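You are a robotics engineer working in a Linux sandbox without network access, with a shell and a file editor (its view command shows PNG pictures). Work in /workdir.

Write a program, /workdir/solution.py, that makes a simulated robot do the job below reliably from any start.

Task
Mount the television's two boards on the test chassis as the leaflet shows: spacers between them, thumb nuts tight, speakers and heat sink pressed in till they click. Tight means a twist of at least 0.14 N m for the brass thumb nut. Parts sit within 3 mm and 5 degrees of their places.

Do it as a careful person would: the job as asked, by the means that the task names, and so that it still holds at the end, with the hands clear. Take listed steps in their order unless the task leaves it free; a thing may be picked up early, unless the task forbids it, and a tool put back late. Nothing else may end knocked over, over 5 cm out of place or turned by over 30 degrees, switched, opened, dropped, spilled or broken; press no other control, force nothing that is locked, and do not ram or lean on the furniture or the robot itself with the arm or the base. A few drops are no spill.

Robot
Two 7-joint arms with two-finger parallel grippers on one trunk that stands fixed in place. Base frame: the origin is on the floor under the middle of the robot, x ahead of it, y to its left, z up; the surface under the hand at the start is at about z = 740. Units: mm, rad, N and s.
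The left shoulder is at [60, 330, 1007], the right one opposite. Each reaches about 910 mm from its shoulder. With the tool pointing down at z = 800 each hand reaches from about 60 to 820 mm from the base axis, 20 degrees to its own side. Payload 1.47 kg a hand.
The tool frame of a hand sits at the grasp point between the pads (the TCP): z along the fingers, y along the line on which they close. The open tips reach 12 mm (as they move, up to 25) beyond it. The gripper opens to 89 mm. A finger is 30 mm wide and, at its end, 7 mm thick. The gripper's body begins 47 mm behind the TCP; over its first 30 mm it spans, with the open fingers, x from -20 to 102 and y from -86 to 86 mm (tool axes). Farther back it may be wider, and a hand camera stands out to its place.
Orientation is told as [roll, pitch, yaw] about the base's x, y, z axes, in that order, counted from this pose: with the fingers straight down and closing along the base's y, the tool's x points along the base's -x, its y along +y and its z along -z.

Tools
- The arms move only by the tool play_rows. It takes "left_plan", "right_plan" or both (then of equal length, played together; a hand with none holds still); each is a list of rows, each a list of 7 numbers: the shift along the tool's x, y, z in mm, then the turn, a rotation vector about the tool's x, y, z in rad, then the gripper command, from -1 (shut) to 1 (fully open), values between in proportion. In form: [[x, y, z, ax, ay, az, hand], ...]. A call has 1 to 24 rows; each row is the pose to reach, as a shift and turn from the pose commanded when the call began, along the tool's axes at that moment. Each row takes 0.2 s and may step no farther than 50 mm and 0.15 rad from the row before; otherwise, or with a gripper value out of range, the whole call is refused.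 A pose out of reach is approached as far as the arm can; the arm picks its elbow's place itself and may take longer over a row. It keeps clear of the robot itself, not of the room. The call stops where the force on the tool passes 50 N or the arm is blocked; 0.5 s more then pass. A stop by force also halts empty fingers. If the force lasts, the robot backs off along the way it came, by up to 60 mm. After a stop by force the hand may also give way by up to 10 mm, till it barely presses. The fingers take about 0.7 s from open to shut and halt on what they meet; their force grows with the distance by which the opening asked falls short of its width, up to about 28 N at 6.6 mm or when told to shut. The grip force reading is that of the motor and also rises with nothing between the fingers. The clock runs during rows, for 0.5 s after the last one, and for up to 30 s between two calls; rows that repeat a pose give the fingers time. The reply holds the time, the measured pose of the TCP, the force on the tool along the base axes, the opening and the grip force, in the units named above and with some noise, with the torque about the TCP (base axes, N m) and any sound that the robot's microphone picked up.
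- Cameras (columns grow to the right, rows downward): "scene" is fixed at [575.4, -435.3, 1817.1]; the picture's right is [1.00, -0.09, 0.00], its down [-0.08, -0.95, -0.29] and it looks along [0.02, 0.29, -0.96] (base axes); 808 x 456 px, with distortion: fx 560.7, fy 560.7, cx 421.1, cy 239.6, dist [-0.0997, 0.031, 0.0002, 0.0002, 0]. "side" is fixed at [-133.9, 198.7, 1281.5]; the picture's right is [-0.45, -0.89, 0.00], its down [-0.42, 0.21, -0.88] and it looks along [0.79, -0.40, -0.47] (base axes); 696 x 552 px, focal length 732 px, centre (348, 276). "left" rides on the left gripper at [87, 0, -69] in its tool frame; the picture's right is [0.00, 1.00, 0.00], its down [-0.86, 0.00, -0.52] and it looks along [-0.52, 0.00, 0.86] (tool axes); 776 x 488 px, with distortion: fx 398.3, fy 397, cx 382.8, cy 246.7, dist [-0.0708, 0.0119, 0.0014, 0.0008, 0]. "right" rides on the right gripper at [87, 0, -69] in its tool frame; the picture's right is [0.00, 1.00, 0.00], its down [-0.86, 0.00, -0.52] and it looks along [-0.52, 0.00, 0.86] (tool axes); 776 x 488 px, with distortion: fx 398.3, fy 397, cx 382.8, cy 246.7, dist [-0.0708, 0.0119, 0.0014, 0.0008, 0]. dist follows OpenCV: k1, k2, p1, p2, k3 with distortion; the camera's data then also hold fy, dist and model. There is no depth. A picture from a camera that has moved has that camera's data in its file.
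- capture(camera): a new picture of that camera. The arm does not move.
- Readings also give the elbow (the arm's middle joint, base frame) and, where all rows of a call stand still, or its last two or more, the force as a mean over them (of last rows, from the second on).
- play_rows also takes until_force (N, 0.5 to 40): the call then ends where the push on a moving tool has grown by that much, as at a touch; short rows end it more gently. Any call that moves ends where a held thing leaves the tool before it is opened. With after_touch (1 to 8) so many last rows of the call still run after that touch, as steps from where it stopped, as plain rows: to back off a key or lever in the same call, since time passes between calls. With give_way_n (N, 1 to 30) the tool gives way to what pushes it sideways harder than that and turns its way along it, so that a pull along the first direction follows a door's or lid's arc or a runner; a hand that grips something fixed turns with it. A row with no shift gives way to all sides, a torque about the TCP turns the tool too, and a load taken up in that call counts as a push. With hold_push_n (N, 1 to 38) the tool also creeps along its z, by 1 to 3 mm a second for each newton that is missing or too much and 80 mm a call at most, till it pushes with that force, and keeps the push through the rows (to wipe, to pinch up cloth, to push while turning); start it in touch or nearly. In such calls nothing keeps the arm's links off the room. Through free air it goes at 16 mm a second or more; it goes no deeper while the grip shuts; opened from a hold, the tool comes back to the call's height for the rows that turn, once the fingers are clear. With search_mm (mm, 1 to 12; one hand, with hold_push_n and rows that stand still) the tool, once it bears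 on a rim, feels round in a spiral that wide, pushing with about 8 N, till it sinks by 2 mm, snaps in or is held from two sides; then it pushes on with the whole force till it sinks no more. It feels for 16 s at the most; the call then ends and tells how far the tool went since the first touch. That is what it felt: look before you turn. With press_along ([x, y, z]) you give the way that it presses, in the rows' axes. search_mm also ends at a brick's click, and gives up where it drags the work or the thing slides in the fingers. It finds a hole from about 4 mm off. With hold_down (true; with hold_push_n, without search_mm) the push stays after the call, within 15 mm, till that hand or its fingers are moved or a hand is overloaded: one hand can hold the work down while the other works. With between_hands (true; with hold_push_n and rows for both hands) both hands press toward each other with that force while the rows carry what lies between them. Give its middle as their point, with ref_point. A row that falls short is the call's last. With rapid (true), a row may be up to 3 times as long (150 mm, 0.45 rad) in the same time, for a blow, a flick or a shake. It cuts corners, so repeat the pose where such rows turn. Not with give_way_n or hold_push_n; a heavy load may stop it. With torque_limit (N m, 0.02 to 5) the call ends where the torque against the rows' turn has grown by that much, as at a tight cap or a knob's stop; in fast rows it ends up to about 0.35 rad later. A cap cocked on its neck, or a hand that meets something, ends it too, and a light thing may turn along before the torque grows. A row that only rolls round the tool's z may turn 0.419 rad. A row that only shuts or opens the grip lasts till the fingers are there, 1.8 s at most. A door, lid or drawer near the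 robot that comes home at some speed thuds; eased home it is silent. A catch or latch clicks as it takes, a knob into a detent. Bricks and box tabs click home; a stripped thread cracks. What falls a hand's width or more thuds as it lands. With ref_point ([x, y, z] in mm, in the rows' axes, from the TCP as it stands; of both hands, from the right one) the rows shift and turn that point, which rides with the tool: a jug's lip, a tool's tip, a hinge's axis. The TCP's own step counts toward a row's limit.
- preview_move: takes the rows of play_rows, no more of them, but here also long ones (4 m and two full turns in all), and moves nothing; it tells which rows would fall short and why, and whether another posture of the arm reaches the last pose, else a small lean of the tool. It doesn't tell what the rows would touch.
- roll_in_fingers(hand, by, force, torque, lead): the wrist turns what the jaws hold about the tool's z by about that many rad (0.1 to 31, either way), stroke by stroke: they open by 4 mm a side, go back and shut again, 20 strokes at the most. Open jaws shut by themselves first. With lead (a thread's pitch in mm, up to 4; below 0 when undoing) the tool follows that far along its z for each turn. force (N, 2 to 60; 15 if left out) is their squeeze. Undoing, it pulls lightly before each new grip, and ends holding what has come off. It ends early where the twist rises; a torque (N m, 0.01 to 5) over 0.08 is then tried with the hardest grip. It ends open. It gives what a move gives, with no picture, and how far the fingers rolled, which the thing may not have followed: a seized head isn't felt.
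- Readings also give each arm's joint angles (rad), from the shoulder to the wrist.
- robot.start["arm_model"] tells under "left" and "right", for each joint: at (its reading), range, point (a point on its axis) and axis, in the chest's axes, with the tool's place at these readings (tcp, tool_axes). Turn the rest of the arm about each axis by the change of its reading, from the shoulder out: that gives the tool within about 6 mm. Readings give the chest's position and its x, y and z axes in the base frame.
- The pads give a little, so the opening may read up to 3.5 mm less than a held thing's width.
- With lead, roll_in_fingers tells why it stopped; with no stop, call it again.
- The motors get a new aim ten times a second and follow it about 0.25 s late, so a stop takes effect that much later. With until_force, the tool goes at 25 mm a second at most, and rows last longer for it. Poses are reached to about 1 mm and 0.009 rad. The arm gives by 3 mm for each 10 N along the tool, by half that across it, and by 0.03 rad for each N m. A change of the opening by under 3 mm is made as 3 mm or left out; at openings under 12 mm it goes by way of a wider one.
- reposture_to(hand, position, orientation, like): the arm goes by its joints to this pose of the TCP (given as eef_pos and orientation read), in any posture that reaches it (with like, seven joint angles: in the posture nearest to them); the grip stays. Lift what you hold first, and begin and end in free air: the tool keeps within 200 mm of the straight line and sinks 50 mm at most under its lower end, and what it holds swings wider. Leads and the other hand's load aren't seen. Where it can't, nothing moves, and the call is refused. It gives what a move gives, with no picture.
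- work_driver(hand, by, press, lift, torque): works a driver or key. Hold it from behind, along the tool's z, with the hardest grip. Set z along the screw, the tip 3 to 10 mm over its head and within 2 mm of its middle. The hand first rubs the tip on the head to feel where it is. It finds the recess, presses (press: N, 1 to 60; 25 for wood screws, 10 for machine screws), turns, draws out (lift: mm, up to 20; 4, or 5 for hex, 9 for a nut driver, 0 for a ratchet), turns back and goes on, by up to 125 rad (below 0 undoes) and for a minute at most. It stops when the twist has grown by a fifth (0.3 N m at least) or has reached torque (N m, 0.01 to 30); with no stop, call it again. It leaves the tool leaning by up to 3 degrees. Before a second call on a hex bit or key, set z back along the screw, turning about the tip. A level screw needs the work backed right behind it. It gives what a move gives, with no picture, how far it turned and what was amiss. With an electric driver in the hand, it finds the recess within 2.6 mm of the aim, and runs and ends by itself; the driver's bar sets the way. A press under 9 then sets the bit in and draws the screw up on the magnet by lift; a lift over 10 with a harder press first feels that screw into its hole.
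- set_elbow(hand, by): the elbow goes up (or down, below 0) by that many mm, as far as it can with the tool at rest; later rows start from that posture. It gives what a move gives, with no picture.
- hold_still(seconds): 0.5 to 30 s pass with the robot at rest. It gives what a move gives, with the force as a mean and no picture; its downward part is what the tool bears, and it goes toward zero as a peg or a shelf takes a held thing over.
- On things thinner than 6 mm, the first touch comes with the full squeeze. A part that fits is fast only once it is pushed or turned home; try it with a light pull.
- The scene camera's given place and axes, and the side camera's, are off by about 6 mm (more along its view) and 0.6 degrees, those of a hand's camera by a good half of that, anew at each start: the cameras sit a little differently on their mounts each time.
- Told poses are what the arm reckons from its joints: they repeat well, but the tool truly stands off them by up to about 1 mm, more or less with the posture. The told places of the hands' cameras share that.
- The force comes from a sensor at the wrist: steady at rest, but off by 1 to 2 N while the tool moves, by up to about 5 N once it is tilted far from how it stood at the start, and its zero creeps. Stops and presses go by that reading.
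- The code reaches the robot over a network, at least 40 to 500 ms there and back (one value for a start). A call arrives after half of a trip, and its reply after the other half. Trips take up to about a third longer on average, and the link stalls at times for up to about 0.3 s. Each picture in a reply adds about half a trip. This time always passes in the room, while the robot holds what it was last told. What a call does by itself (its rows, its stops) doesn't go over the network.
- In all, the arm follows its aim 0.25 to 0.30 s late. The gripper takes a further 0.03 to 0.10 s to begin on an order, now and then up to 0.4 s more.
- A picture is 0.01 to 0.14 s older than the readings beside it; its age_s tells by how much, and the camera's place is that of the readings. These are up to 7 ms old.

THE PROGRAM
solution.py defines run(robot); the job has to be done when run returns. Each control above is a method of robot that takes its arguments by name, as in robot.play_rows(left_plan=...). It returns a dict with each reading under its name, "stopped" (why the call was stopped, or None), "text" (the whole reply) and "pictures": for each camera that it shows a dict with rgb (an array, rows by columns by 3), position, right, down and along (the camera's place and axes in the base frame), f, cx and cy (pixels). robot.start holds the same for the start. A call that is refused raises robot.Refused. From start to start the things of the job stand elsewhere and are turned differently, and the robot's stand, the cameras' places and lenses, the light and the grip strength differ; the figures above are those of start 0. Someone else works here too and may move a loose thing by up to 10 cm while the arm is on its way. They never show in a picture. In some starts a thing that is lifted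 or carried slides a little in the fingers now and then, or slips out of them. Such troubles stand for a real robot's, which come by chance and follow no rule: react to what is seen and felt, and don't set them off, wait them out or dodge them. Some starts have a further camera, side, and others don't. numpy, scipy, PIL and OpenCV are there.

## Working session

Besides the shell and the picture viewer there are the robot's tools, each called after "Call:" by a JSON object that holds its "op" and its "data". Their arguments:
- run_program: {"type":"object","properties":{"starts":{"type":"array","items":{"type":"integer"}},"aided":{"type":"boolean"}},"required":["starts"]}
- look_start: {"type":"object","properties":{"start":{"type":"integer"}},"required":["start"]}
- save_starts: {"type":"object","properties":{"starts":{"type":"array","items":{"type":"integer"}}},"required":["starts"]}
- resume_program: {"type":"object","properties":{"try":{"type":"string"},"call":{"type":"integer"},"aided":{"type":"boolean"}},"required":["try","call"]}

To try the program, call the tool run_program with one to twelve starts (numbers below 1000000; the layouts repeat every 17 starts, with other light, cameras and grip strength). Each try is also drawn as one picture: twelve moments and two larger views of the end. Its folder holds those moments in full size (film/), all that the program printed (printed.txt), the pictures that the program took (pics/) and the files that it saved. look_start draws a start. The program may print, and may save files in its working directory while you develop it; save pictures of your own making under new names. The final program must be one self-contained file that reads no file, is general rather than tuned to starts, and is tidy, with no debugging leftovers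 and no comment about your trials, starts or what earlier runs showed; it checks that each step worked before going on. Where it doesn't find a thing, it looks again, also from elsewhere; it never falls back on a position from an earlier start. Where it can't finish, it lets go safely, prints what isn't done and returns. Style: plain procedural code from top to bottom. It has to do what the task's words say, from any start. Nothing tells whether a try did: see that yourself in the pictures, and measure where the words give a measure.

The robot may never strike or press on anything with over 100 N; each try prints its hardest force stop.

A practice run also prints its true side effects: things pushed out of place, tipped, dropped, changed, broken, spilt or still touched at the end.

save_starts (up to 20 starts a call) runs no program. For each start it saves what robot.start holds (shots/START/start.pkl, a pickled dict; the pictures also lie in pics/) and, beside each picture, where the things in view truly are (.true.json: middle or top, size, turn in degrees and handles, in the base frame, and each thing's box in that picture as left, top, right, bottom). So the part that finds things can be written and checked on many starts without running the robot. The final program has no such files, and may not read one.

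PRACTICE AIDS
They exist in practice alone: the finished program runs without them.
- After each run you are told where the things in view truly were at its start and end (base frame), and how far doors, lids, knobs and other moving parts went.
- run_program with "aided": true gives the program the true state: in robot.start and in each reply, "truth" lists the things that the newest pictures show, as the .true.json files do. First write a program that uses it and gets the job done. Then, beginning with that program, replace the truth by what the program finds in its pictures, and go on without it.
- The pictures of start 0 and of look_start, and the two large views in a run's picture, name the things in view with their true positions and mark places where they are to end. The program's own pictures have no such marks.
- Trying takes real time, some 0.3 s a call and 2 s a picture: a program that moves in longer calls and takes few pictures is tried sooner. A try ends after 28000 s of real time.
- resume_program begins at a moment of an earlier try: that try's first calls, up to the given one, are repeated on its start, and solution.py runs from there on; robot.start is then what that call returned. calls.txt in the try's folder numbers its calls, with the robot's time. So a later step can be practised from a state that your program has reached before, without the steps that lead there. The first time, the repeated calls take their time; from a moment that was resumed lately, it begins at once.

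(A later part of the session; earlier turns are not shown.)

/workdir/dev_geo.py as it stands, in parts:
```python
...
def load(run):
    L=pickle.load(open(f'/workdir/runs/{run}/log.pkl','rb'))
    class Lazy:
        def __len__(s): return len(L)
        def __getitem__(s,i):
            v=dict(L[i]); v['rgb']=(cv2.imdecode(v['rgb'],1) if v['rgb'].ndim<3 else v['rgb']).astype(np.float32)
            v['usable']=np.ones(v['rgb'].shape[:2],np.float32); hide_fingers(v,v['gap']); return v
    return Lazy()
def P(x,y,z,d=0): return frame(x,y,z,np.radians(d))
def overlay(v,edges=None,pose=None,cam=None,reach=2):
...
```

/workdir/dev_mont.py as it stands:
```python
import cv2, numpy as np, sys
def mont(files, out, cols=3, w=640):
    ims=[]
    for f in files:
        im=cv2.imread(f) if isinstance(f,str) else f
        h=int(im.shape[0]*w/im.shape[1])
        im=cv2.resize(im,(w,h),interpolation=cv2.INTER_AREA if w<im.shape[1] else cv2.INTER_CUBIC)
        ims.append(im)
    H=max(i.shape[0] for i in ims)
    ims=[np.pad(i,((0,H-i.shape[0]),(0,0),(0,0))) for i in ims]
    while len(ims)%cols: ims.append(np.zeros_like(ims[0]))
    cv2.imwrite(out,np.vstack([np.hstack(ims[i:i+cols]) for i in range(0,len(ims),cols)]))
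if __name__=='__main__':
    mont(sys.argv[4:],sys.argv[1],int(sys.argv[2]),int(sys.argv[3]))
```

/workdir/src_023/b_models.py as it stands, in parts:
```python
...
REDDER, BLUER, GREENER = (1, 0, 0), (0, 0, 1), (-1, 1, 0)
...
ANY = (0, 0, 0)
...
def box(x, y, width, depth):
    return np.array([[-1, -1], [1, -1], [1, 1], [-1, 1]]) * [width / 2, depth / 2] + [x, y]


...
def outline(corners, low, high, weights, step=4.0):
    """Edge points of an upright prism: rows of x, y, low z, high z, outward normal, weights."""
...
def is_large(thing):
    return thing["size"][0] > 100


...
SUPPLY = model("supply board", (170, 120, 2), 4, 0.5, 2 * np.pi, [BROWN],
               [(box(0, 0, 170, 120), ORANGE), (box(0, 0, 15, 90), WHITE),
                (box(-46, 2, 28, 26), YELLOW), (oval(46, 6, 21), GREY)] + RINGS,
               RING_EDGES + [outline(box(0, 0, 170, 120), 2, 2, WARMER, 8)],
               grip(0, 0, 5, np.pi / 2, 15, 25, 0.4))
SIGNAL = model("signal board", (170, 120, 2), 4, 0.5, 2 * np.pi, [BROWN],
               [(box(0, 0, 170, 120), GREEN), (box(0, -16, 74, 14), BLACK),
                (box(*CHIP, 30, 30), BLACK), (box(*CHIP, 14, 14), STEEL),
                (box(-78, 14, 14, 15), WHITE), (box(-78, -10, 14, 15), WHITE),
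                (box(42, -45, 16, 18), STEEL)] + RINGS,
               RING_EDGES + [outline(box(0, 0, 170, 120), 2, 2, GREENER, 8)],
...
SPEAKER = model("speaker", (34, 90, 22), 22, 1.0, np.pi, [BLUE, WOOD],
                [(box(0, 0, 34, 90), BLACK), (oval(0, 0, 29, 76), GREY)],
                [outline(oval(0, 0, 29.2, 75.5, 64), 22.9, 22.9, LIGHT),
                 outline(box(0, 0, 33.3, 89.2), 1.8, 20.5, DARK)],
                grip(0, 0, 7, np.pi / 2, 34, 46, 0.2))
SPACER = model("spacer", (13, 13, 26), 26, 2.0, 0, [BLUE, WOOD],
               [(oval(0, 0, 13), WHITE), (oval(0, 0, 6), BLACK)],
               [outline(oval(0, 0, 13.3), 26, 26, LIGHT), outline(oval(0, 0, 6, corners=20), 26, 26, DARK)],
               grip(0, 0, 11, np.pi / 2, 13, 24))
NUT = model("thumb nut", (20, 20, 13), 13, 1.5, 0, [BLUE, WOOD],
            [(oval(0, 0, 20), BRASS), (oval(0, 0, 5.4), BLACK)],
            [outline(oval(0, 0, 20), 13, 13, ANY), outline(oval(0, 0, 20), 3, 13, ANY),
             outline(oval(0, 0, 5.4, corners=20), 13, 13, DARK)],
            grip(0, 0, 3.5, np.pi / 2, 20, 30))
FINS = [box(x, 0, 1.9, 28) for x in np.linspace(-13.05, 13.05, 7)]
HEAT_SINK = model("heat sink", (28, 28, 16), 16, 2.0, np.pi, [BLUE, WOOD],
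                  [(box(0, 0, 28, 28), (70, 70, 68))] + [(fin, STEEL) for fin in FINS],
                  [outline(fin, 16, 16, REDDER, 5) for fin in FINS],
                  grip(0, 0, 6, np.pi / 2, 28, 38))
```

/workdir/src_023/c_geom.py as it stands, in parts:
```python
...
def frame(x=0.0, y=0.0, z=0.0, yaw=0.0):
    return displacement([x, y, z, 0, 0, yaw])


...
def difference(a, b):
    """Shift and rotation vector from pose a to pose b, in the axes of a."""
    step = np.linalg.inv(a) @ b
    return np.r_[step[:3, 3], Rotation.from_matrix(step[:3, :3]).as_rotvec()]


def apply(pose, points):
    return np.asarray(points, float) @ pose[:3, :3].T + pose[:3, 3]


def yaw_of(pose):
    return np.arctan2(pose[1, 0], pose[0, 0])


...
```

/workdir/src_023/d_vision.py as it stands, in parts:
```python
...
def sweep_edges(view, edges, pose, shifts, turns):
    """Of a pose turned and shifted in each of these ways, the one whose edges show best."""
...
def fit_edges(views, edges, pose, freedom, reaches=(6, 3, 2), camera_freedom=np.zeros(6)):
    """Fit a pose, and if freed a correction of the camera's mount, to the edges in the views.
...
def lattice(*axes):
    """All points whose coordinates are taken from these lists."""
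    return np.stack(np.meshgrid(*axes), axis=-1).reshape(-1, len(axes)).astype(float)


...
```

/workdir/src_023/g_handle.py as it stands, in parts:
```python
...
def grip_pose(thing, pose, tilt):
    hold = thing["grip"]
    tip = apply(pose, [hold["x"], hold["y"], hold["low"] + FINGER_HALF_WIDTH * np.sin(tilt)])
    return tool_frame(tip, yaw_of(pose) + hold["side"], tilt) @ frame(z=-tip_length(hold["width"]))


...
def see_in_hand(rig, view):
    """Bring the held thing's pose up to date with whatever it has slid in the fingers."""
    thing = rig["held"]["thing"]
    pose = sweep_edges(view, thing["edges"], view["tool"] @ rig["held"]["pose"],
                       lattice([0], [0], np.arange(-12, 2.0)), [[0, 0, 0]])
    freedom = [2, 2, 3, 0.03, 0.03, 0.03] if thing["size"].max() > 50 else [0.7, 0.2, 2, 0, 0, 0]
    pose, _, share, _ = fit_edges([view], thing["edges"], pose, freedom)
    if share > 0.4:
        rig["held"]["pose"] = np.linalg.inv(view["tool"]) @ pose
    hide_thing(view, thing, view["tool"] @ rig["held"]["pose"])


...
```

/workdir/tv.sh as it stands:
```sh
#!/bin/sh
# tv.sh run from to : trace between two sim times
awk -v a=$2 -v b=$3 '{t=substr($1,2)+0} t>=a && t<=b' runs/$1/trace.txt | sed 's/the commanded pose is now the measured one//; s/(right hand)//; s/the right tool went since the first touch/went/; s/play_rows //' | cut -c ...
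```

```bash
cd /workdir && tail -14 runs/023_start5/calls.txt | cut -c1-400; ls runs/023_start5 runs/023_start5/film; ./tv.sh 023_start13 1495 1520 200;  ./tv.sh 023_start12 1380 1470 200
```

```text
493 1435.0 s capture
494 1436.8 s play_rows
495 1438.0 s play_rows
496 1441.0 s play_rows
497 1442.5 s play_rows
498 1443.9 s play_rows
499 1445.5 s play_rows
500 1447.0 s play_rows
501 1448.4 s play_rows
502 1449.3 s play_rows
503 1450.3 s play_rows
504 1451.9 s play_rows
505 1452.8 s play_rows
506 1453.8 s play_rows
runs/023_start5:
calls.txt
film
film.png
log.pkl
pics
printed.txt
solution.py
trace.txt

runs/023_start5/film:
00_0s.png
01_42s.png
02_92s.png
03_135s.png
04_208s.png
05_324s.png
06_450s.png
07_725s.png
08_865s.png
09_1032s.png
10_1291s.png
11_1454s.png
[1496.0 2005]       cmd {'hold_push_n': 5, 'search_mm': 4} [640.1, -29.2, 820.6] [1.1, -0.5, 1.7] 28.1 ['went: [-2.7, -1.2, -2.7]', 'stopped in row 3 : it sank and bears again, or is held from two sid
[1496.0 2005]   set_in  signal board [4 28 5] 8 -> True
[1498.7 2008] press_in  heat sink signal board [4 28 4] ...
[1498.7 2010]     fit [view72] share 0.84 n 253/387 [0.  0.1 0. ] [0.  0.  0.5]
[1498.7 2010]   measure view72 signal board <621.6 -48.4 785.3 -38.7d> -> <621.7 -48.3 785.3 -38.7d>
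[1505.6 2017]       cmd {'until_force': 4} [642.3, -28.4, 831.3] [-0.3, -0.9, 0.4] 14.1 ['stopped in row 12 : TOUCH']
[1507.3 2020]       cmd {} [642.4, -28.3, 831.2] [-1.0, -0.8, 6.4] 14.1 []
[1508.8 2022]       cmd {} [642.7, -28.3, 831.1] [-3.7, -2.4, 11.6] 14.1 []
[1510.4 2025]       cmd {} [642.8, -28.4, 830.9] [-5.3, -3.5, 17.1] 14.1 []
[1512.0 2028]       cmd {} [642.7, -28.7, 830.0] [-9.8, -7.3, 24.3] 14.4 ['heard: snap']
[1514.5 2032]   press_in  heat sink signal board [4 28 4] -> True
[1514.5 2034]     fit [view73] share 0.79 n 356/471 [0.3 0.  0. ] [ 0.   0.  -0.2]
[1514.5 2034]   measure view73 signal board <621.7 -48.3 785.3 -38.7d> -> <621.4 -48.1 785.3 -38.7d>
[1514.5 2034]     fit [view73] share 0.97 n 72/84 [0.1 0.5 0. ] [ 0.   0.  17.3]
[1514.5 2034]   measure view73 heat sink <642.0 -28.7 789.3 -38.7d> -> <641.0 -28.9 789.3 -37.7d>
[1514.5 2034]   sits  heat sink signal board [4 28 4] -> True
[1514.5 2034]   mount  heat sink [<470.3 151.9 748.3 -45.2d>] signal board [4 28 4] 8 5 press_in -> None
[1514.5 2034] slide  chassis <690.8 20.4 740.3 -40.4d> signal board [0 0 45] ...
[1514.5 2034] take_hold  signal board [<622.1 -48.5 785.3 -38.7d>] <690.8 20.4 785.3 -40.4d> ...
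[1381.6 1919]       cmd {'until_force': 3} [506.8, -168.3, 827.7] [-0.7, -0.2, -0.3] 28.0 []
[1381.6 1919]   lower  signal board 5 -> False
[1381.6 1919]   set_in  signal board [4 28 5] 8 -> False
[1381.6 1919] set_in  signal board [4 28 5] 8 ...
[1382.7 1922]     fit [view69] share 0.73 n 49/84 [0.  0.  0.9] [ 0. -0.  0.]
[1382.7 1923]     fit [view69] share 0.85 n 306/387 [-0.   0.1  0. ] [0.  0.  0.2]
[1382.7 1923]   measure view69 signal board <478.4 -163.8 784.3 -89.0d> -> <478.5 -163.8 784.3 -88.9d>
[1386.0 1926]       cmd {'until_force': 5} [506.2, -168.5, 836.7] [-0.5, -0.4, -0.3] 28.0 []
[1388.5 1929]       cmd {'until_force': 3} [506.2, -167.9, 830.7] [-0.4, -0.2, 0.0] 28.0 []
[1388.5 1929]   lower  signal board 8 -> False
[1390.2 1931]       cmd {'until_force': 3} [506.6, -168.0, 828.4] [-0.4, -0.2, -0.2] 28.0 []
[1390.2 1931]   lower  signal board 5 -> False
[1390.2 1931]   set_in  signal board [4 28 5] 8 -> False
[1390.2 1931] put_back  ...
[1399.0 1941]       cmd {'until_force': 4} [458.7, 76.6, 778.0] [-0.7, -0.8, 1.9] 28.0 []
[1401.8 1943]   put_back  -> None
[1401.8 1943] find  signal board [<478.5 -163.8 784.3 -88.9d>] ...
[1404.6 1949]   match_drawing view70 signal board <478.5 -163.8 784.3 -88.9d> 260 -> [[0.6518934 <478.5 -163.8 784.3 -88.9d>]]
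[1404.6 1950]     fit [view70] share 0.84 n 327/387 [-0.1 -0.6 -1.3] [ 0.   0.  -1.9]
[1404.6 1950]   measure view70 signal board <478.5 -163.8 784.3 -88.9d> -> <479.1 -163.7 782.9 -89.0d>
[1404.6 1950]   find  signal board [<478.5 -163.8 784.3 -88.9d>] -> <479.1 -163.7 782.9 -89.0d>
[1404.6 1950] take_hold  heat sink [<438.8 77.5 747.3 -90.3d>] <507.2 -167.2 788.3 -89.0d> ...
[1404.6 1950] find  heat sink [<438.8 77.5 747.3 -90.3d>] ...
[1410.6 1961]   match_drawing view71 heat sink <438.8 77.5 747.3 -90.3d> 130 -> [[0.6612719 <459.8 76.9 747.3 -90.3d>] [0.3317626 <436.5 194.6 747.3 -0.3d>] [0.32121962 <347.6 130.6 747.3 179.7d>] [0.
[1410.6 1961]     fit [view71] share 1.00 n 84/84 [ 0.1 -0.3  0. ] [  0.    0.  -21.9]
[1410.6 1961]   measure view71 heat sink <459.8 76.9 747.3 -90.3d> -> <459.5 76.9 747.3 -88.7d>
[1410.6 1961]   find  heat sink [<438.8 77.5 747.3 -90.3d>] -> <459.5 76.9 747.3 -88.7d>
[1420.9 1969]     fit [view72] share 0.94 n 79/84 [0.1 0.4 0. ] [0.  0.  3.3]
[1420.9 1969]   measure view72 heat sink <459.5 76.9 747.3 -88.7d> -> <459.2 76.0 747.3 -88.5d>
[1424.5 1972]       cmd {'until_force': 6} [459.0, 76.4, 777.6] [-0.7, -0.3, -0.1] 38.0 []
[1425.6 1973]   take_hold  heat sink [<438.8 77.5 747.3 -90.3d>] <507.2 -167.2 788.3 -89.0d> -> None
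[1427.1 1974] set_in  signal board [4 28 5] 8 ...
[1430.9 1980]     fit [view73] share 0.66 n 44/84 [ 0.9 -0.1  0. ] [-0.  0. -0.]
[1430.9 1980]     fit [view73] share 0.85 n 310/387 [ 0.1 -0.5  0. ] [0.  0.  1.4]
[1430.9 1980]   measure view73 signal board <479.1 -163.7 784.3 -89.0d> -> <478.6 -163.8 784.3 -89.0d>
[1434.3 1983]       cmd {'until_force': 5} [506.6, -166.3, 826.2] [-0.6, -0.2, -0.4] 28.0 []
[1436.8 1988]       cmd {'until_force': 3} [506.6, -166.3, 822.9] [-0.6, -0.6, 0.1] 28.0 ['stopped in row 9 : TOUCH']
[1436.8 1988]   lower  signal board 8 -> True
[1445.1 2007]       cmd {'hold_push_n': 5, 'search_mm': 4} [506.7, -167.7, 820.2] [-0.2, 0.1, 0.1] 28.0 ['went: [-0.1, -1.6, -2.6]', 'stopped in row 3 : it sank and bears again, or is held from two si
[1445.1 2007]   set_in  signal board [4 28 5] 8 -> True
[1447.7 2011] press_in  heat sink signal board [4 28 4] ...
[1447.7 2013]     fit [view74] share 0.82 n 244/387 [ 0.2 -0.4  0. ] [ 0.   0.  -0.5]
[1447.7 2013]   measure view74 signal board <478.6 -163.8 784.3 -89.0d> -> <478.3 -164.0 784.3 -89.0d>
[1453.6 2017]       cmd {'until_force': 4} [507.0, -167.4, 830.6] [-0.7, -0.7, 0.5] 14.8 ['stopped in row 11 : TOUCH']
[1455.1 2020]       cmd {} [507.5, -167.2, 830.3] [-3.0, -1.3, 9.3] 14.8 []
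[1456.4 2022]       cmd {} [507.6, -167.0, 830.1] [-6.6, -2.5, 17.3] 15.2 []
[1457.9 2025]       cmd {} [507.5, -166.9, 829.0] [-10.0, -3.7, 24.2] 15.2 ['heard: snap']
[1460.0 2028]   press_in  heat sink signal board [4 28 4] -> True
[1460.0 2030]     fit [view75] share 0.86 n 388/471 [0.1 0.2 0. ] [0.  0.  0.8]
[1460.0 2030]   measure view75 signal board <478.3 -164.0 784.3 -89.0d> -> <478.5 -164.1 784.3 -88.9d>
[1460.0 2030]     fit [view75] share 0.95 n 71/84 [-0.1  0.4  0. ] [ 0.   0.  18.1]
[1460.0 2030]   measure view75 heat sink <506.6 -167.6 788.3 -88.9d> -> <506.9 -167.6 788.3 -87.9d>
[1460.0 2030]   sits  heat sink signal board [4 28 4] -> True
[1460.0 2030]   mount  heat sink [<438.8 77.5 747.3 -90.3d>] signal board [4 28 4] 8 5 press_in -> None
[1460.0 2030] slide  chassis <482.1 -162.2 739.3 -88.7d> signal board [0 0 45] ...
[1460.0 2030]   slide  chassis <482.1 -162.2 739.3 -88.7d> signal board [0 0 45] -> None
```

View /workdir/runs/023_start5/film.png

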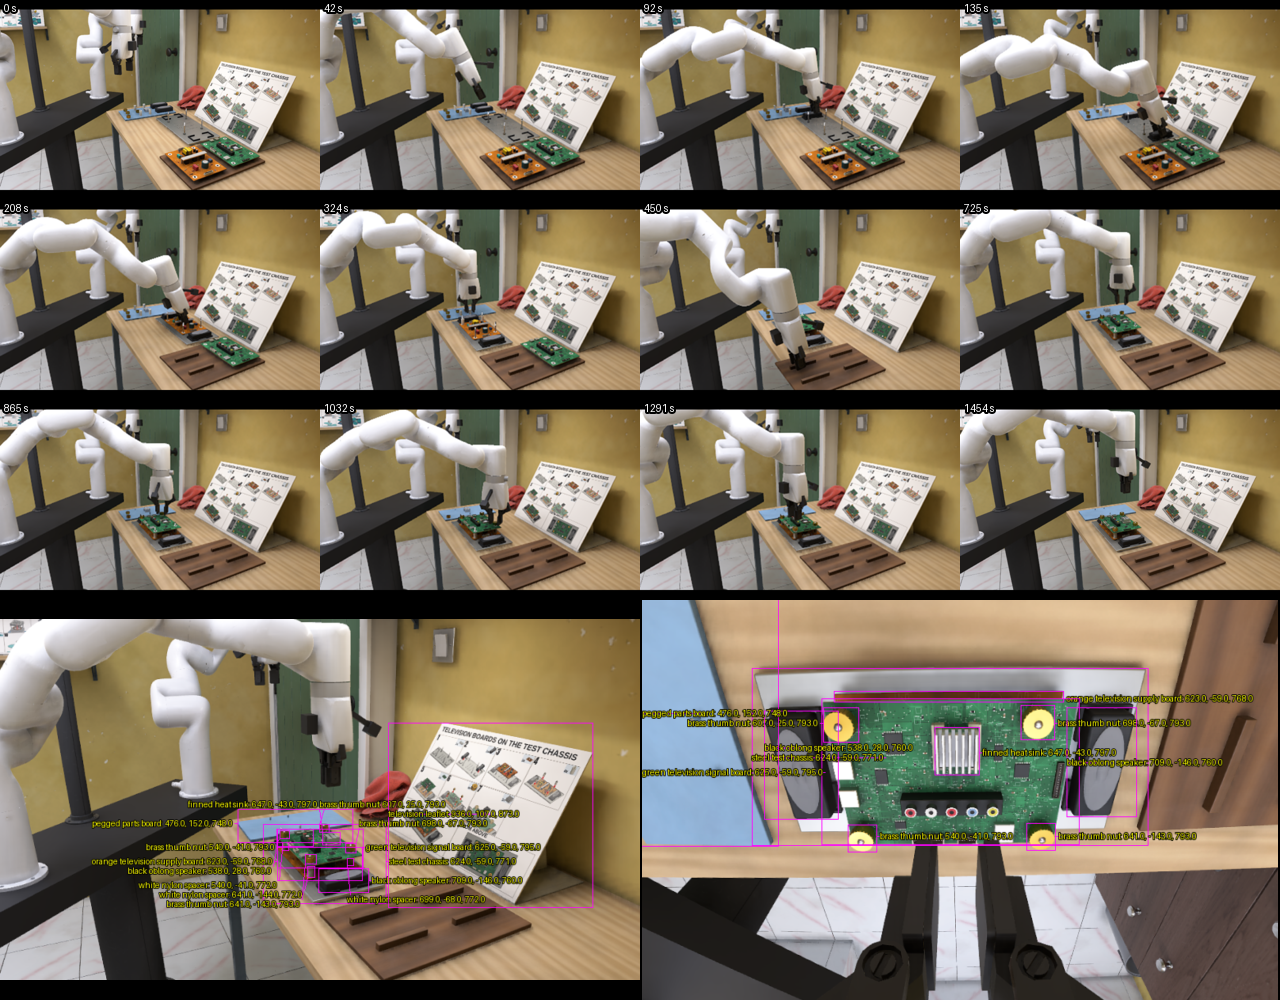

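```bash
cd /workdir && ./tv.sh 023_start12 1290 1382 200 | grep -v "match_dr" | head -50; cat > /tmp/a.py <<'E'
exec(open('/workdir/dev_geo.py').read().split("if __name__")[0])
A=load('023_start12'); B=load('023_start5'); C=load('023_start15')
ims=[overlay(v) for v in (A[67],A[73],B[71],C[13],C[14],C[15])]
ims=[im[130:400,200:580] for im in ims[:3]]+[im[60:330,200:580] for im in ims[3:]]
mont(ims,'/workdir/v/a.png',3,600)
E
PYTHONPATH=/workdir python3 /tmp/a.py
```

```text
[1292.8 1792]       cmd {'until_force': 6} [458.8, 76.5, 778.0] [-0.6, -0.4, 0.0] 38.5 []
[1293.9 1793]   take_hold  heat sink [<438.8 77.5 747.3 -90.3d>] <505.7 -166.2 788.3 -89.1d> -> None
[1295.4 1796] set_in  signal board [4 28 5] 8 ...
[1299.4 1802]     fit [view61] share 0.70 n 47/84 [-1.1  0.1  1.3] [ 0. -0.  0.]
[1299.4 1803]     fit [view61] share 0.80 n 300/387 [0.3 0.1 0. ] [0.  0.  3.4]
[1299.4 1803]   measure view61 signal board <477.6 -162.6 784.3 -89.1d> -> <478.7 -163.9 784.3 -88.9d>
[1302.4 1807]       cmd {'until_force': 5} [506.8, -168.4, 835.1] [-0.4, -0.2, -0.2] 28.0 []
[1304.7 1810]       cmd {'until_force': 3} [506.8, -168.1, 830.3] [-0.7, -0.3, -0.4] 28.0 []
[1304.7 1810]   lower  signal board 8 -> False
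[1306.4 1813]       cmd {'until_force': 3} [506.9, -168.0, 827.0] [-0.5, -0.1, -0.2] 28.0 []
[1306.4 1813]   lower  signal board 5 -> False
[1306.4 1813]   set_in  signal board [4 28 5] 8 -> False
[1306.4 1813] set_in  signal board [4 28 5] 8 ...
[1307.5 1816]     fit [view62] share 0.70 n 47/84 [0.  0.1 1.1] [ 0. -0.  0.]
[1307.5 1817]     fit [view62] share 0.82 n 296/387 [-0.1 -0.2  0. ] [0. 0. 0.]
[1307.5 1817]   measure view62 signal board <478.7 -163.9 784.3 -88.9d> -> <478.6 -163.8 784.3 -88.9d>
[1310.5 1821]       cmd {'until_force': 5} [506.7, -167.8, 836.3] [-0.6, -0.4, -0.2] 28.0 []
[1313.2 1824]       cmd {'until_force': 3} [506.5, -167.9, 829.3] [-0.6, -0.3, -0.2] 28.0 []
[1313.2 1824]   lower  signal board 8 -> False
[1314.7 1826]       cmd {'until_force': 3} [506.5, -168.1, 827.2] [-0.5, -0.3, -0.2] 28.0 []
[1314.7 1826]   lower  signal board 5 -> False
[1314.7 1826]   set_in  signal board [4 28 5] 8 -> False
[1314.7 1826] set_in  signal board [4 28 5] 8 ...
[1315.8 1829]     fit [view63] share 0.70 n 47/84 [0.  0.1 1.2] [ 0. -0.  0.]
[1315.8 1830]     fit [view63] share 0.80 n 291/387 [-0.2  0.   0. ] [ 0.   0.  -0.2]
[1315.8 1830]   measure view63 signal board <478.6 -163.8 784.3 -88.9d> -> <478.6 -163.7 784.3 -89.0d>
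[1319.0 1833]       cmd {'until_force': 5} [506.4, -168.3, 835.2] [-0.5, -0.2, -0.2] 28.0 []
[1321.5 1836]       cmd {'until_force': 3} [506.8, -168.4, 829.5] [-0.6, 0.0, -0.3] 28.0 []
[1321.5 1836]   lower  signal board 8 -> False
[1323.2 1838]       cmd {'until_force': 3} [506.3, -168.4, 826.2] [-0.4, -0.2, -0.2] 28.0 []
[1323.2 1838]   lower  signal board 5 -> False
[1323.2 1838]   set_in  signal board [4 28 5] 8 -> False
[1323.2 1838] put_back  ...
[1332.1 1849]       cmd {'until_force': 4} [458.4, 76.8, 780.6] [-0.6, -0.2, 0.1] 28.0 ['stopped in row 16 : TOUCH']
[1334.9 1852]   put_back  -> None
[1334.9 1852] find  signal board [<478.6 -163.7 784.3 -89.0d>] ...
[1337.9 1858]     fit [view64] share 0.84 n 325/387 [-0.5 -0.7 -1.3] [ 0.   0.  -1.5]
[1337.9 1858]   measure view64 signal board <478.6 -163.7 784.3 -89.0d> -> <479.1 -163.2 782.9 -89.0d>
[1337.9 1858]   find  signal board [<478.6 -163.7 784.3 -89.0d>] -> <479.1 -163.2 782.9 -89.0d>
[1337.9 1858] take_hold  heat sink [<438.8 77.5 747.3 -90.3d>] <507.2 -166.7 788.3 -89.0d> ...
[1337.9 1858] find  heat sink [<438.8 77.5 747.3 -90.3d>] ...
[1343.0 1872]     fit [view65] share 1.00 n 84/84 [0.1 0.4 0. ] [ 0.   0.  14.2]
[1343.0 1872]   measure view65 heat sink <459.3 77.4 747.3 -90.3d> -> <459.0 77.3 747.3 -89.5d>
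[1343.0 1872]   find  heat sink [<438.8 77.5 747.3 -90.3d>] -> <459.0 77.3 747.3 -89.5d>
[1356.1 1883]     fit [view66] share 1.00 n 84/84 [-0.2  0.3  0. ] [ 0.   0.  -1.4]
[1356.1 1883]   measure view66 heat sink <459.0 77.3 747.3 -89.5d> -> <458.6 76.1 747.3 -89.6d>
[1359.6 1886]       cmd {'until_force': 6} [458.6, 75.8, 777.8] [-0.5, -0.2, -0.1] 38.0 []
[1360.7 1888]   take_hold  heat sink [<438.8 77.5 747.3 -90.3d>] <507.2 -166.7 788.3 -89.0d> -> None
[1362.2 1890] set_in  signal board [4 28 5] 8 ...
[1366.0 1898]     fit [view67] share 0.73 n 49/84 [-0.7  0.1  1. ] [-0.  0.  0.]Traceback (most recent call last):
  File "/tmp/a.py", line 1, in <module>
    exec(open('/workdir/dev_geo.py').read().split("if __name__")[0])
    ~~~~^^^^^^^^^^^^^^^^^^^^^^^^^^^^^^^^^^^^^^^^^^^^^^^^^^^^^^^^^^^^
  File "<string>", line 2, in <module>
  File "<string>", line 7, in <module>
ModuleNotFoundError: No module named 'cv2'
```

View /workdir/v/a.png

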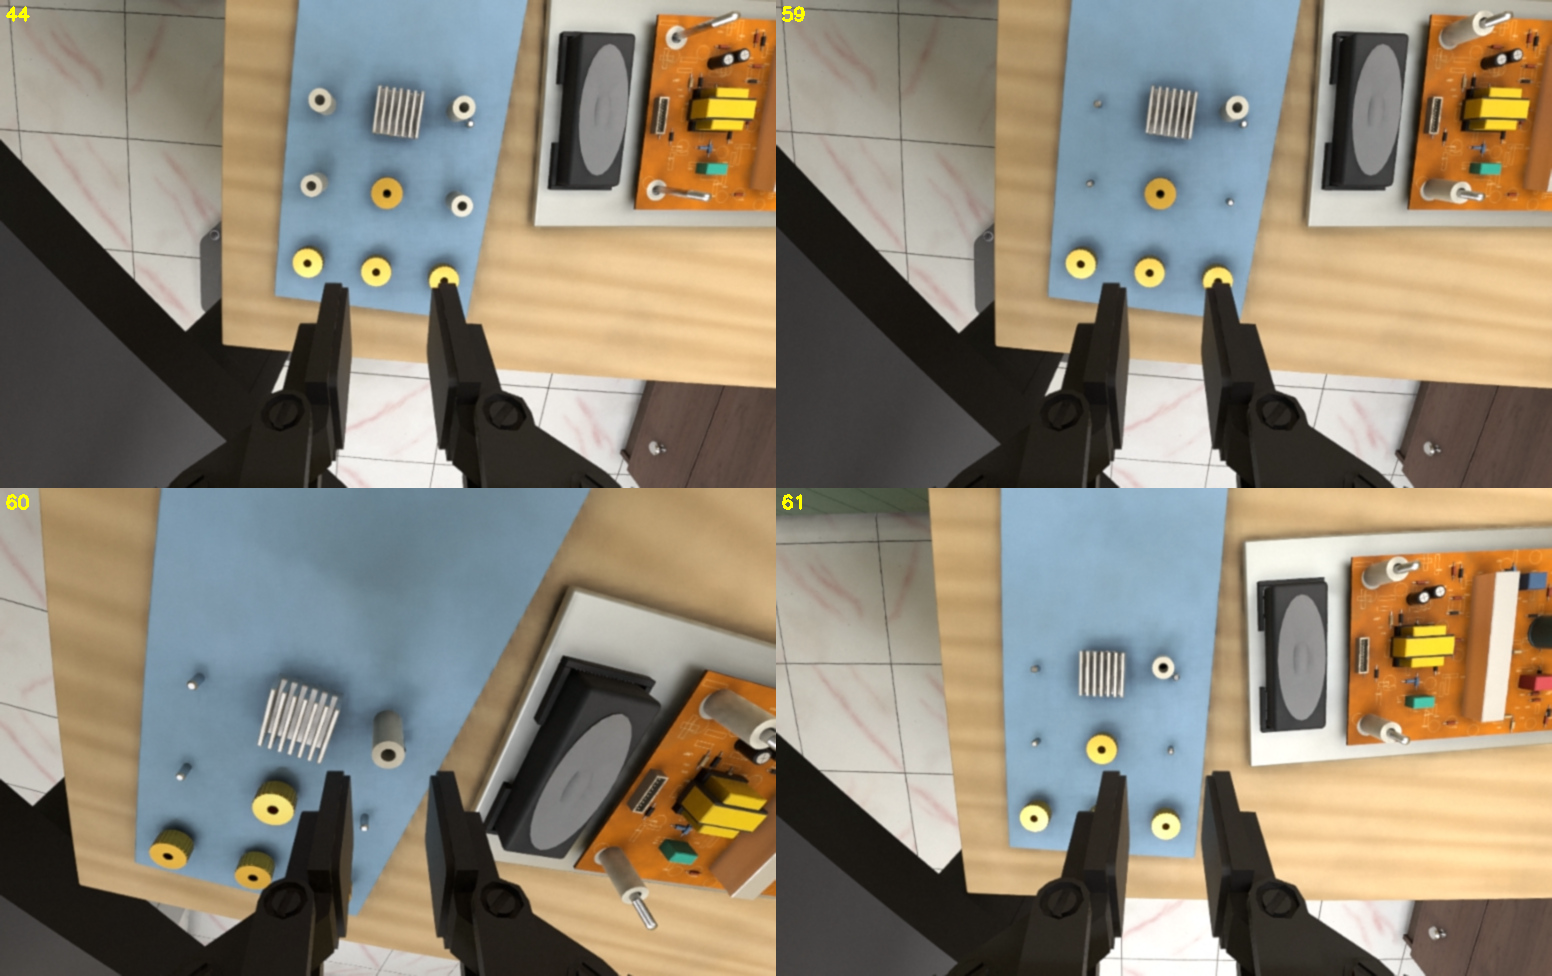

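```bash
cd /workdir && cat > t.py <<'E'
from dev_geo import *
A=load('023_start12'); B=load('023_start5'); C=load('023_start15')
ims=[overlay(v) for v in (A[67],A[73],B[71],C[13],C[14],C[15])]
ims=[im[180:400,230:540] for im in ims[:3]]+[im[60:330,200:580] for im in ims[3:]]
mont([cv2.resize(i,(620,440),interpolation=cv2.INTER_CUBIC) for i in ims],'/workdir/v/a.png',3,620)
E
python3 t.py
```

```text
(no output)
```

View /workdir/v/a.png

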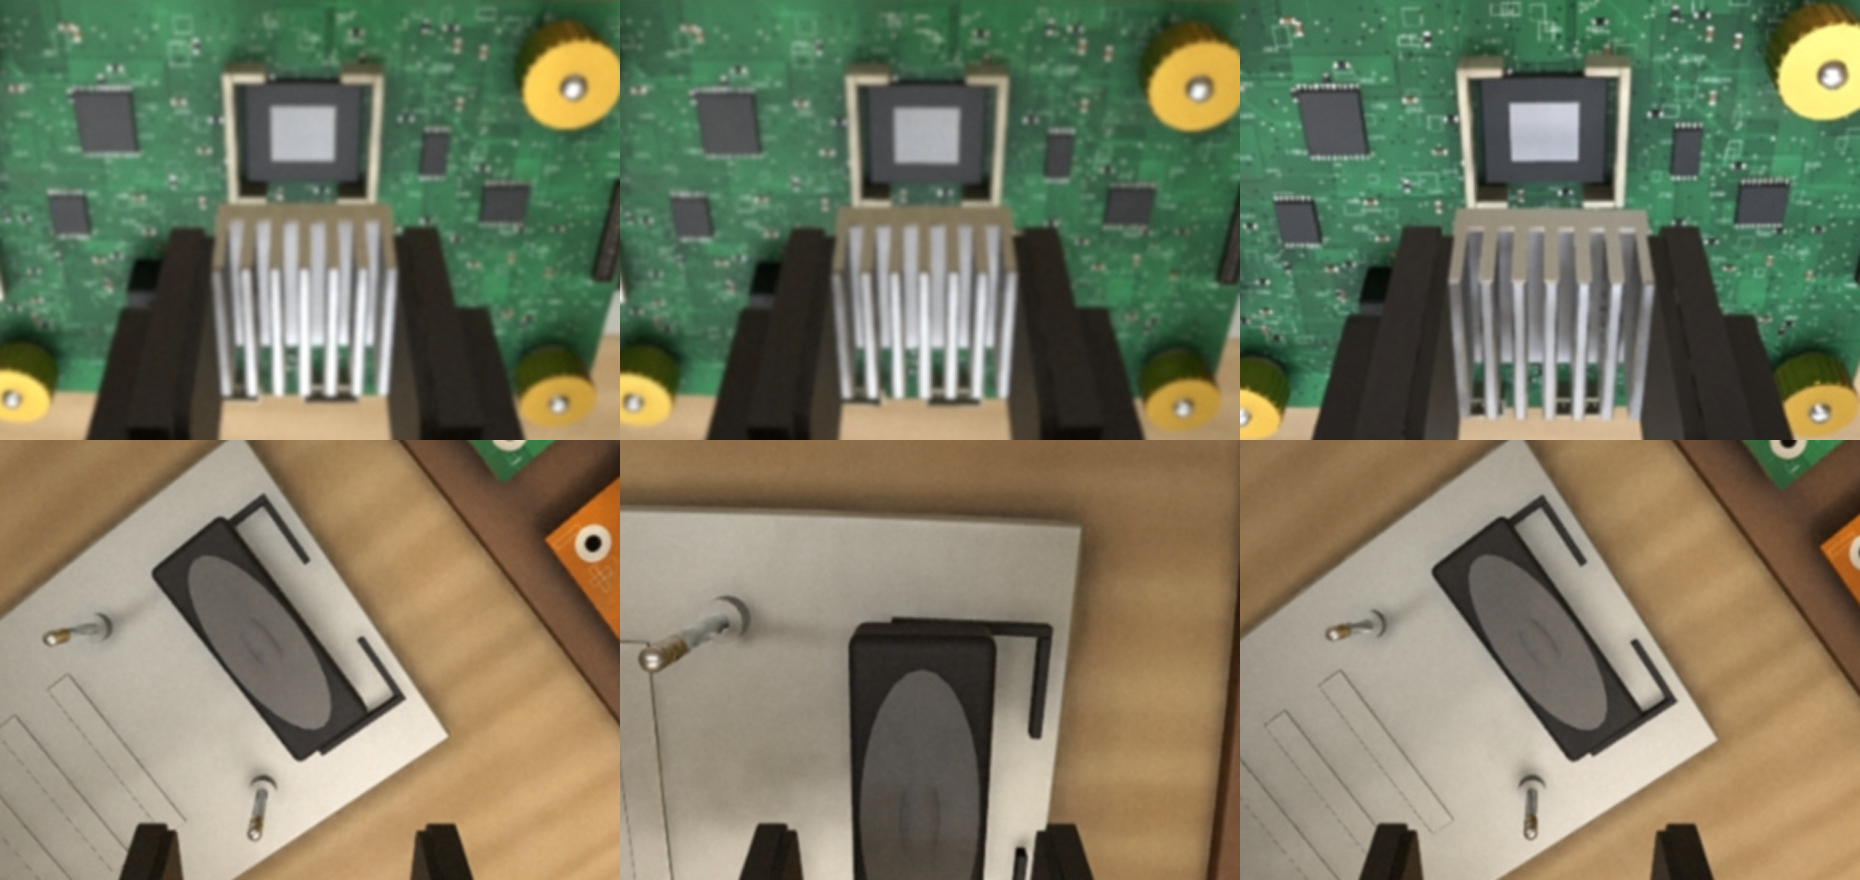

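```bash
cd /workdir && python3 - <<'E'
def sub(f,a,b):
    s=open(f).read(); assert s.count(a)==1,(f,a,s.count(a)); open(f,'w').write(s.replace(a,b))
sub('src/b_models.py','[outline(fin, 16, 16, REDDER, 5) for fin in FINS],','[outline(fin, 16, 16, REDDER, 7) for fin in FINS] + [outline(box(0, 0, 28, 28), 0, 16, ANY, 2)],')
E
cat > t_hand.py <<'E'
from dev_geo import *
import re,sys
K={'speaker':SPEAKER,'spacer':SPACER,'thumb':NUT,'heat':HEAT_SINK,'supply':SUPPLY,'signal':SIGNAL}
for run in sys.argv[1:]:
    L=load(run); T=open(f'runs/{run}/trace.txt').read().split('\n'); out=[]
    for i,l in enumerate(T):
        m=re.search(r'\] mount  (\w+)',l)
        if m: th=K[m[1]]
        if '] set_in' in l:
            m=[re.search(r'fit \[view(\d+)',x) for x in T[i+1:i+3]]; m=[x for x in m if x]
            if not m: continue
            v=L[int(m[0][1])]
            tilt=np.arccos(np.clip(-v['tool'][2,2],-1,1)); tilt=max(th['grip']['tilt'],np.round(tilt/.05)*.05)
            H=np.linalg.inv(grip_pose(th,frame(),tilt))
            rig=dict(held=dict(thing=th,pose=H)); see_in_hand(rig,v)
            d=difference(H,rig['held']['pose'])
            out.append(f"{th['name'][:5]}{v['n']}({d[0]:.1f} {d[1]:.1f} {d[2]:.1f})")
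    print(run,' '.join(out))
E
python3 t_hand.py 023_start12 023_start5 023_start13 023_start15
```

```text
023_start12 speak8(1.2 -1.4 -1.1) speak13(1.2 -1.6 -4.3) suppl18(1.2 -1.2 -0.4) space22(1.3 -0.1 0.9) space26(1.2 -0.2 0.6) space30(1.3 -0.1 0.4) space34(1.2 -0.2 0.9) signa37(-1.2 -0.0 -0.1) thumb41(1.3 -0.8 -0.4) thumb46(1.3 -0.7 -0.4) thumb51(1.2 -0.6 0.2) thumb56(1.3 -0.8 0.4) heat 61(1.3 -0.4 -0.1) heat 62(1.3 -0.5 -0.2) heat 63(-1.0 0.4 -10.5) heat 67(-1.1 0.3 -11.1) heat 68(1.3 -0.5 -0.4) heat 69(1.3 -0.1 -0.4) heat 73(1.3 -0.9 -0.5)
023_start5 speak10(-0.3 0.5 0.8) speak15(-0.3 0.8 -0.1) suppl20(-0.3 0.1 0.3) space26(-0.3 -0.0 -1.0) space30(-0.2 0.0 -0.7) space34(-0.3 0.1 -0.9) space38(-0.3 -0.1 -0.4) signa43(0.2 1.3 -0.2) thumb49(-0.2 -0.5 -0.6) thumb54(-0.3 -0.3 -0.3) thumb59(-0.3 -0.4 -0.3) thumb66(-0.3 -0.1 -1.1) heat 71(-0.5 -0.3 0.3)
023_start13 speak10(0.1 -0.4 0.4) speak15(0.1 -0.3 -0.5) suppl20(0.1 -0.7 -0.6) space26(0.1 0.0 -0.3) space30(0.2 0.0 -0.1) space34(0.1 -0.0 0.3) space38(0.1 -0.1 0.0) signa43(-0.4 1.0 -1.0) thumb49(0.0 -0.7 0.2) thumb54(0.0 -0.3 -0.0) thumb61(0.1 -0.3 0.7) thumb66(0.1 -0.6 -0.3) heat 71(-0.0 -0.3 0.3)
023_start15 speak8(0.5 -1.0 0.0)
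```

```bash
cd /workdir && python3 - <<'E'
def sub(f,a,b):
    s=open(f).read(); assert s.count(a)==1,(f,a,s.count(a)); open(f,'w').write(s.replace(a,b))
sub('src/g_handle.py','''    pose = sweep_edges(view, thing["edges"], view["tool"] @ rig["held"]["pose"],
                       lattice([0], [0], np.arange(-12, 2.0)), [[0, 0, 0]])
''','''    shifts = apply(frame(yaw=thing["grip"]["side"]), lattice([0], np.arange(-1.5, 2, 0.5), np.arange(-12, 2.0)))
    pose = sweep_edges(view, thing["edges"], view["tool"] @ rig["held"]["pose"], shifts, [[0, 0, 0]])
''')
E
python3 t_hand.py 023_start12 023_start5 023_start13 022_start1 022_start3; for r in 023_start12 023_start5 023_start13 023_start15 022_start1 022_start3; do grep "fit \[view[0-9]* view" runs/$r/trace.txt; done; ./tv.sh 023_start12 0 50
```

```text
023_start12 speak8(1.2 -1.4 -1.1) speak13(1.3 -1.6 -4.3) suppl18(1.2 -1.2 -0.4) space22(1.3 -0.1 0.9) space26(1.6 -0.1 0.7) space30(1.4 -0.1 0.4) space34(1.5 -0.1 0.9) signa37(-1.2 -0.0 -0.1) thumb41(1.3 -0.8 -0.4) thumb46(1.3 -0.7 -0.4) thumb51(1.2 -0.6 0.2) thumb56(1.3 -0.9 0.4) heat 61(1.3 -0.4 -0.1) heat 62(1.3 -0.5 -0.2) heat 63(1.3 -0.6 -0.3) heat 67(1.3 -0.9 -1.0) heat 68(1.3 -0.5 -0.5) heat 69(1.3 -0.7 -0.8) heat 73(1.3 -0.9 -0.5)
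023_start5 speak10(-0.3 0.5 0.8) speak15(-0.3 0.8 -0.1) suppl20(-0.3 0.1 0.3) space26(-0.3 -0.0 -1.0) space30(-0.2 0.0 -0.7) space34(-0.3 0.1 -0.9) space38(-0.3 -0.1 -0.4) signa43(0.2 1.3 -0.2) thumb49(-0.2 -0.5 -0.6) thumb54(-0.3 -0.3 -0.3) thumb59(-0.3 -0.4 -0.3) thumb66(-0.3 -0.1 -1.1) heat 71(-0.5 -0.3 0.3)
023_start13 speak10(0.1 -0.4 0.4) speak15(0.1 -0.3 -0.5) suppl20(0.1 -0.7 -0.6) space26(0.1 0.0 -0.3) space30(0.2 0.0 -0.1) space34(0.1 -0.0 0.3) space38(0.1 -0.1 0.0) signa43(-0.4 1.0 -1.0) thumb49(0.0 -0.7 0.2) thumb54(0.0 -0.3 -0.0) thumb61(0.1 -0.3 0.7) thumb66(0.1 -0.6 -0.3) heat 71(-0.0 -0.3 0.3)
022_start1 speak9(0.1 -1.1 -0.3) speak15(0.1 -0.7 -0.2) suppl22(0.1 -1.2 -0.6) space47(0.1 -0.1 1.1) space52(0.2 -0.1 1.1) space57(0.2 -0.1 0.6) space64(0.2 0.0 1.0) signa73(-0.3 0.7 -0.5) signa78(-1.0 1.0 -1.2)
022_start3 speak9(-0.5 -0.9 -3.3) speak15(-0.3 0.9 1.1) suppl22(-0.3 0.7 0.9) space38(-0.3 0.0 0.6) space43(-0.3 -0.0 0.7) space48(-0.2 0.1 -0.7) space53(-0.3 -0.1 0.4) signa62(0.3 1.3 0.9)
[36.6 44]     fit [view1 view2 view3 view4] share 0.89 n 1157/436 [-0.8  3.9  0. ] [ 0.   0.  10.9] [  0.8  -1.1  -6.    3.    2.4 -10.6]
[45.1 55]     fit [view3 view4 view5 view6] share 0.97 n 1095/436 [ 0.7 -2.3  0. ] [ 0.   0.  -9.5] [-0.3 -0.5  5.1 -3.1  1.3 11. ]
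[47.6 57]     fit [view3 view4 view5 view6] share 0.98 n 1119/436 [ 4.9 -0.   0. ] [ 0.   0.  -2.2] [ 2.8  0.2 -4.3  1.2  3.6  3.9]
[37.5 43]     fit [view1 view2 view3 view4] share 0.96 n 1100/436 [1.5 2.3 0. ] [0.  0.  5.3] [  0.   -1.  -10.9  -2.    2.1  -5.3]
[34.8 45]     fit [view1 view2 view3 view4] share 0.96 n 1081/436 [-2.7  0.3  0. ] [ 0.   0.  -3.6] [-2.5  1.5 -4.3 -3.   1.2  5.1]
[36.5 46]     fit [view1 view2 view3 view4] share 0.97 n 1182/436 [-4.7 -1.6  0. ] [ 0.   0.  10.5] [-3.2  1.9  1.  -0.9  2.3 -8.9]
[2.1 2] find  chassis [<600.0 -100.0 740.0 0.0d>] ...
[7.4 12]   match_drawing view0 chassis <600.0 -100.0 740.0 0.0d> 260 -> [[0.68034405 <480.0 -162.0 740.0 -90.0d>] [0.33704844 <438.0 72.0 740.0 0.0d>]]
[7.4 13]     fit [view0] share 0.98 n 396/436 [-1.4 -1.7 -6.2] [0. 0. 1.]
[7.4 13]   measure view0 chassis <480.0 -162.0 740.0 -90.0d> -> <478.3 -163.1 733.8 -89.3d>
[7.4 13]   find  chassis [<600.0 -100.0 740.0 0.0d>] -> <478.3 -163.1 733.8 -89.3d>
[17.7 21]       cmd {'until_force': 5} [437.5, -137.7, 781.9] [-0.2, -0.3, -0.1] 12.5 []
[20.9 24]       cmd {'until_force': 4} [438.0, -137.8, 773.4] [-0.1, 0.1, 0.3] 12.5 ['stopped in row 13 : TOUCH']
[36.6 44]     fit [view1 view2 view3 view4] share 0.89 n 1157/436 [-0.8  3.9  0. ] [ 0.   0.  10.9] [  0.8  -1.1  -6.    3.    2.4 -10.6]
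[36.6 44] find  parts board [<476.1 97.7 739.3 -88.7d>] ...
[39.7 49]   match_drawing view5 parts board <476.1 97.7 739.3 -88.7d> 260 -> [[0.5231777 <456.6 77.3 739.3 -92.6d>] [0.32034966 <438.6 -153.2 739.3 -96.5d>]]
[39.7 49]     fit [view5] share 0.98 n 149/164 [-0.3 -0.2 -1.3] [0.  0.  1.9]
[39.7 49]   measure view5 parts board <456.6 77.3 739.3 -92.6d> -> <458.8 77.4 738.0 -90.3d>
[39.7 49]   find  parts board [<476.1 97.7 739.3 -88.7d>] -> <458.8 77.4 738.0 -90.3d>
[39.7 49] mount  speaker [<528.8 77.0 747.3 -90.3d>] chassis [-122 0 9] 15 10 press_in ...
[39.7 49] take_hold  speaker [<528.8 77.0 747.3 -90.3d>] <479.3 -40.2 748.3 -88.7d> ...
[39.7 49] find  speaker [<528.8 77.0 747.3 -90.3d>] ...
[42.1 55]   match_drawing view6 speaker <528.8 77.0 747.3 -90.3d> 130 -> [[0.87583816 <540.0 111.0 747.3 -90.3d>] [0.75153065 <539.6 42.0 747.3 -90.3d>] [0.40148222 <572.1 -45.2 747.3 -0.3d>] [0.36721167 <544.1 -40.1 747.3 179.7d>
[42.1 55]     fit [view6] share 1.00 n 124/124 [ 0.2 -0.2  0. ] [ 0.   0.  -0.9]
[42.1 55]   measure view6 speaker <540.0 111.0 747.3 -90.3d> -> <540.5 110.7 747.3 -90.4d>
[42.1 55]   find  speaker [<528.8 77.0 747.3 -90.3d>] -> <540.5 110.7 747.3 -90.4d>
[48.5 63]     fit [view7] share 0.93 n 115/124 [ 0.3 -0.1  0. ] [ 0.   0.  -1.5]
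[48.5 63]   measure view7 speaker <540.5 110.7 747.3 -90.4d> -> <541.1 109.7 747.3 -90.5d>
```

```bash
cd /workdir && cat >> src/d_vision.py <<'E'

def measure_freely(views, thing, guess):
    """The pose of a thing that may lie higher or lower than it seemed in the first view, and
    askew; or None if its edges aren't there."""
    ray = apply(guess, [0, 0, thing["level"]]) - views[0]["camera"][:3, 3]
    lean = 0.15 * (thing["size"].max() > 50)
    freedom = [3, 3, 4, lean, lean, 0.05 * bool(thing["turn"])]
    reaches = (14, 10, 6, 4, 2, 2) if is_large(thing) else (6, 4, 2, 2)
    fits = [fit_edges(views, thing["edges"], frame(*(ray * height / ray[2])) @ guess, freedom, reaches)
            for height in np.arange(-12, 41, 4.0)]
    pose, _, share, count = max(fits, key=lambda fit: fit[3])
    return pose if share > 0.7 and count > min(0.3 * len(thing["edges"]), 50) * len(views) else None

E
cat > t.py <<'E'
from dev_geo import *
C=load('023_start15')
for ids in ((13,14),(15,16),(13,)):
    t=time.time(); p=measure_freely([C[i] for i in ids],SPEAKER,P(768.7,-226,749.5,-44.8)); print(p[:3,3],np.degrees(difference(frame(yaw=yaw_of(p)),p)[3:]),np.degrees(yaw_of(p)),time.time()-t)
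E
python3 t.py
```

```text
[ 768.54 -226.95  755.97] [ 0.53 -0.64  0.  ] -45.583935675314486 0.776881217956543
[ 768.88 -227.14  756.43] [ 0.72 -0.97  0.01] -45.63272742277932 0.7968549728393555
[ 768.52 -226.95  755.54] [ 0.31 -0.65  0.  ] -45.5840646086102 0.48903989791870117
```

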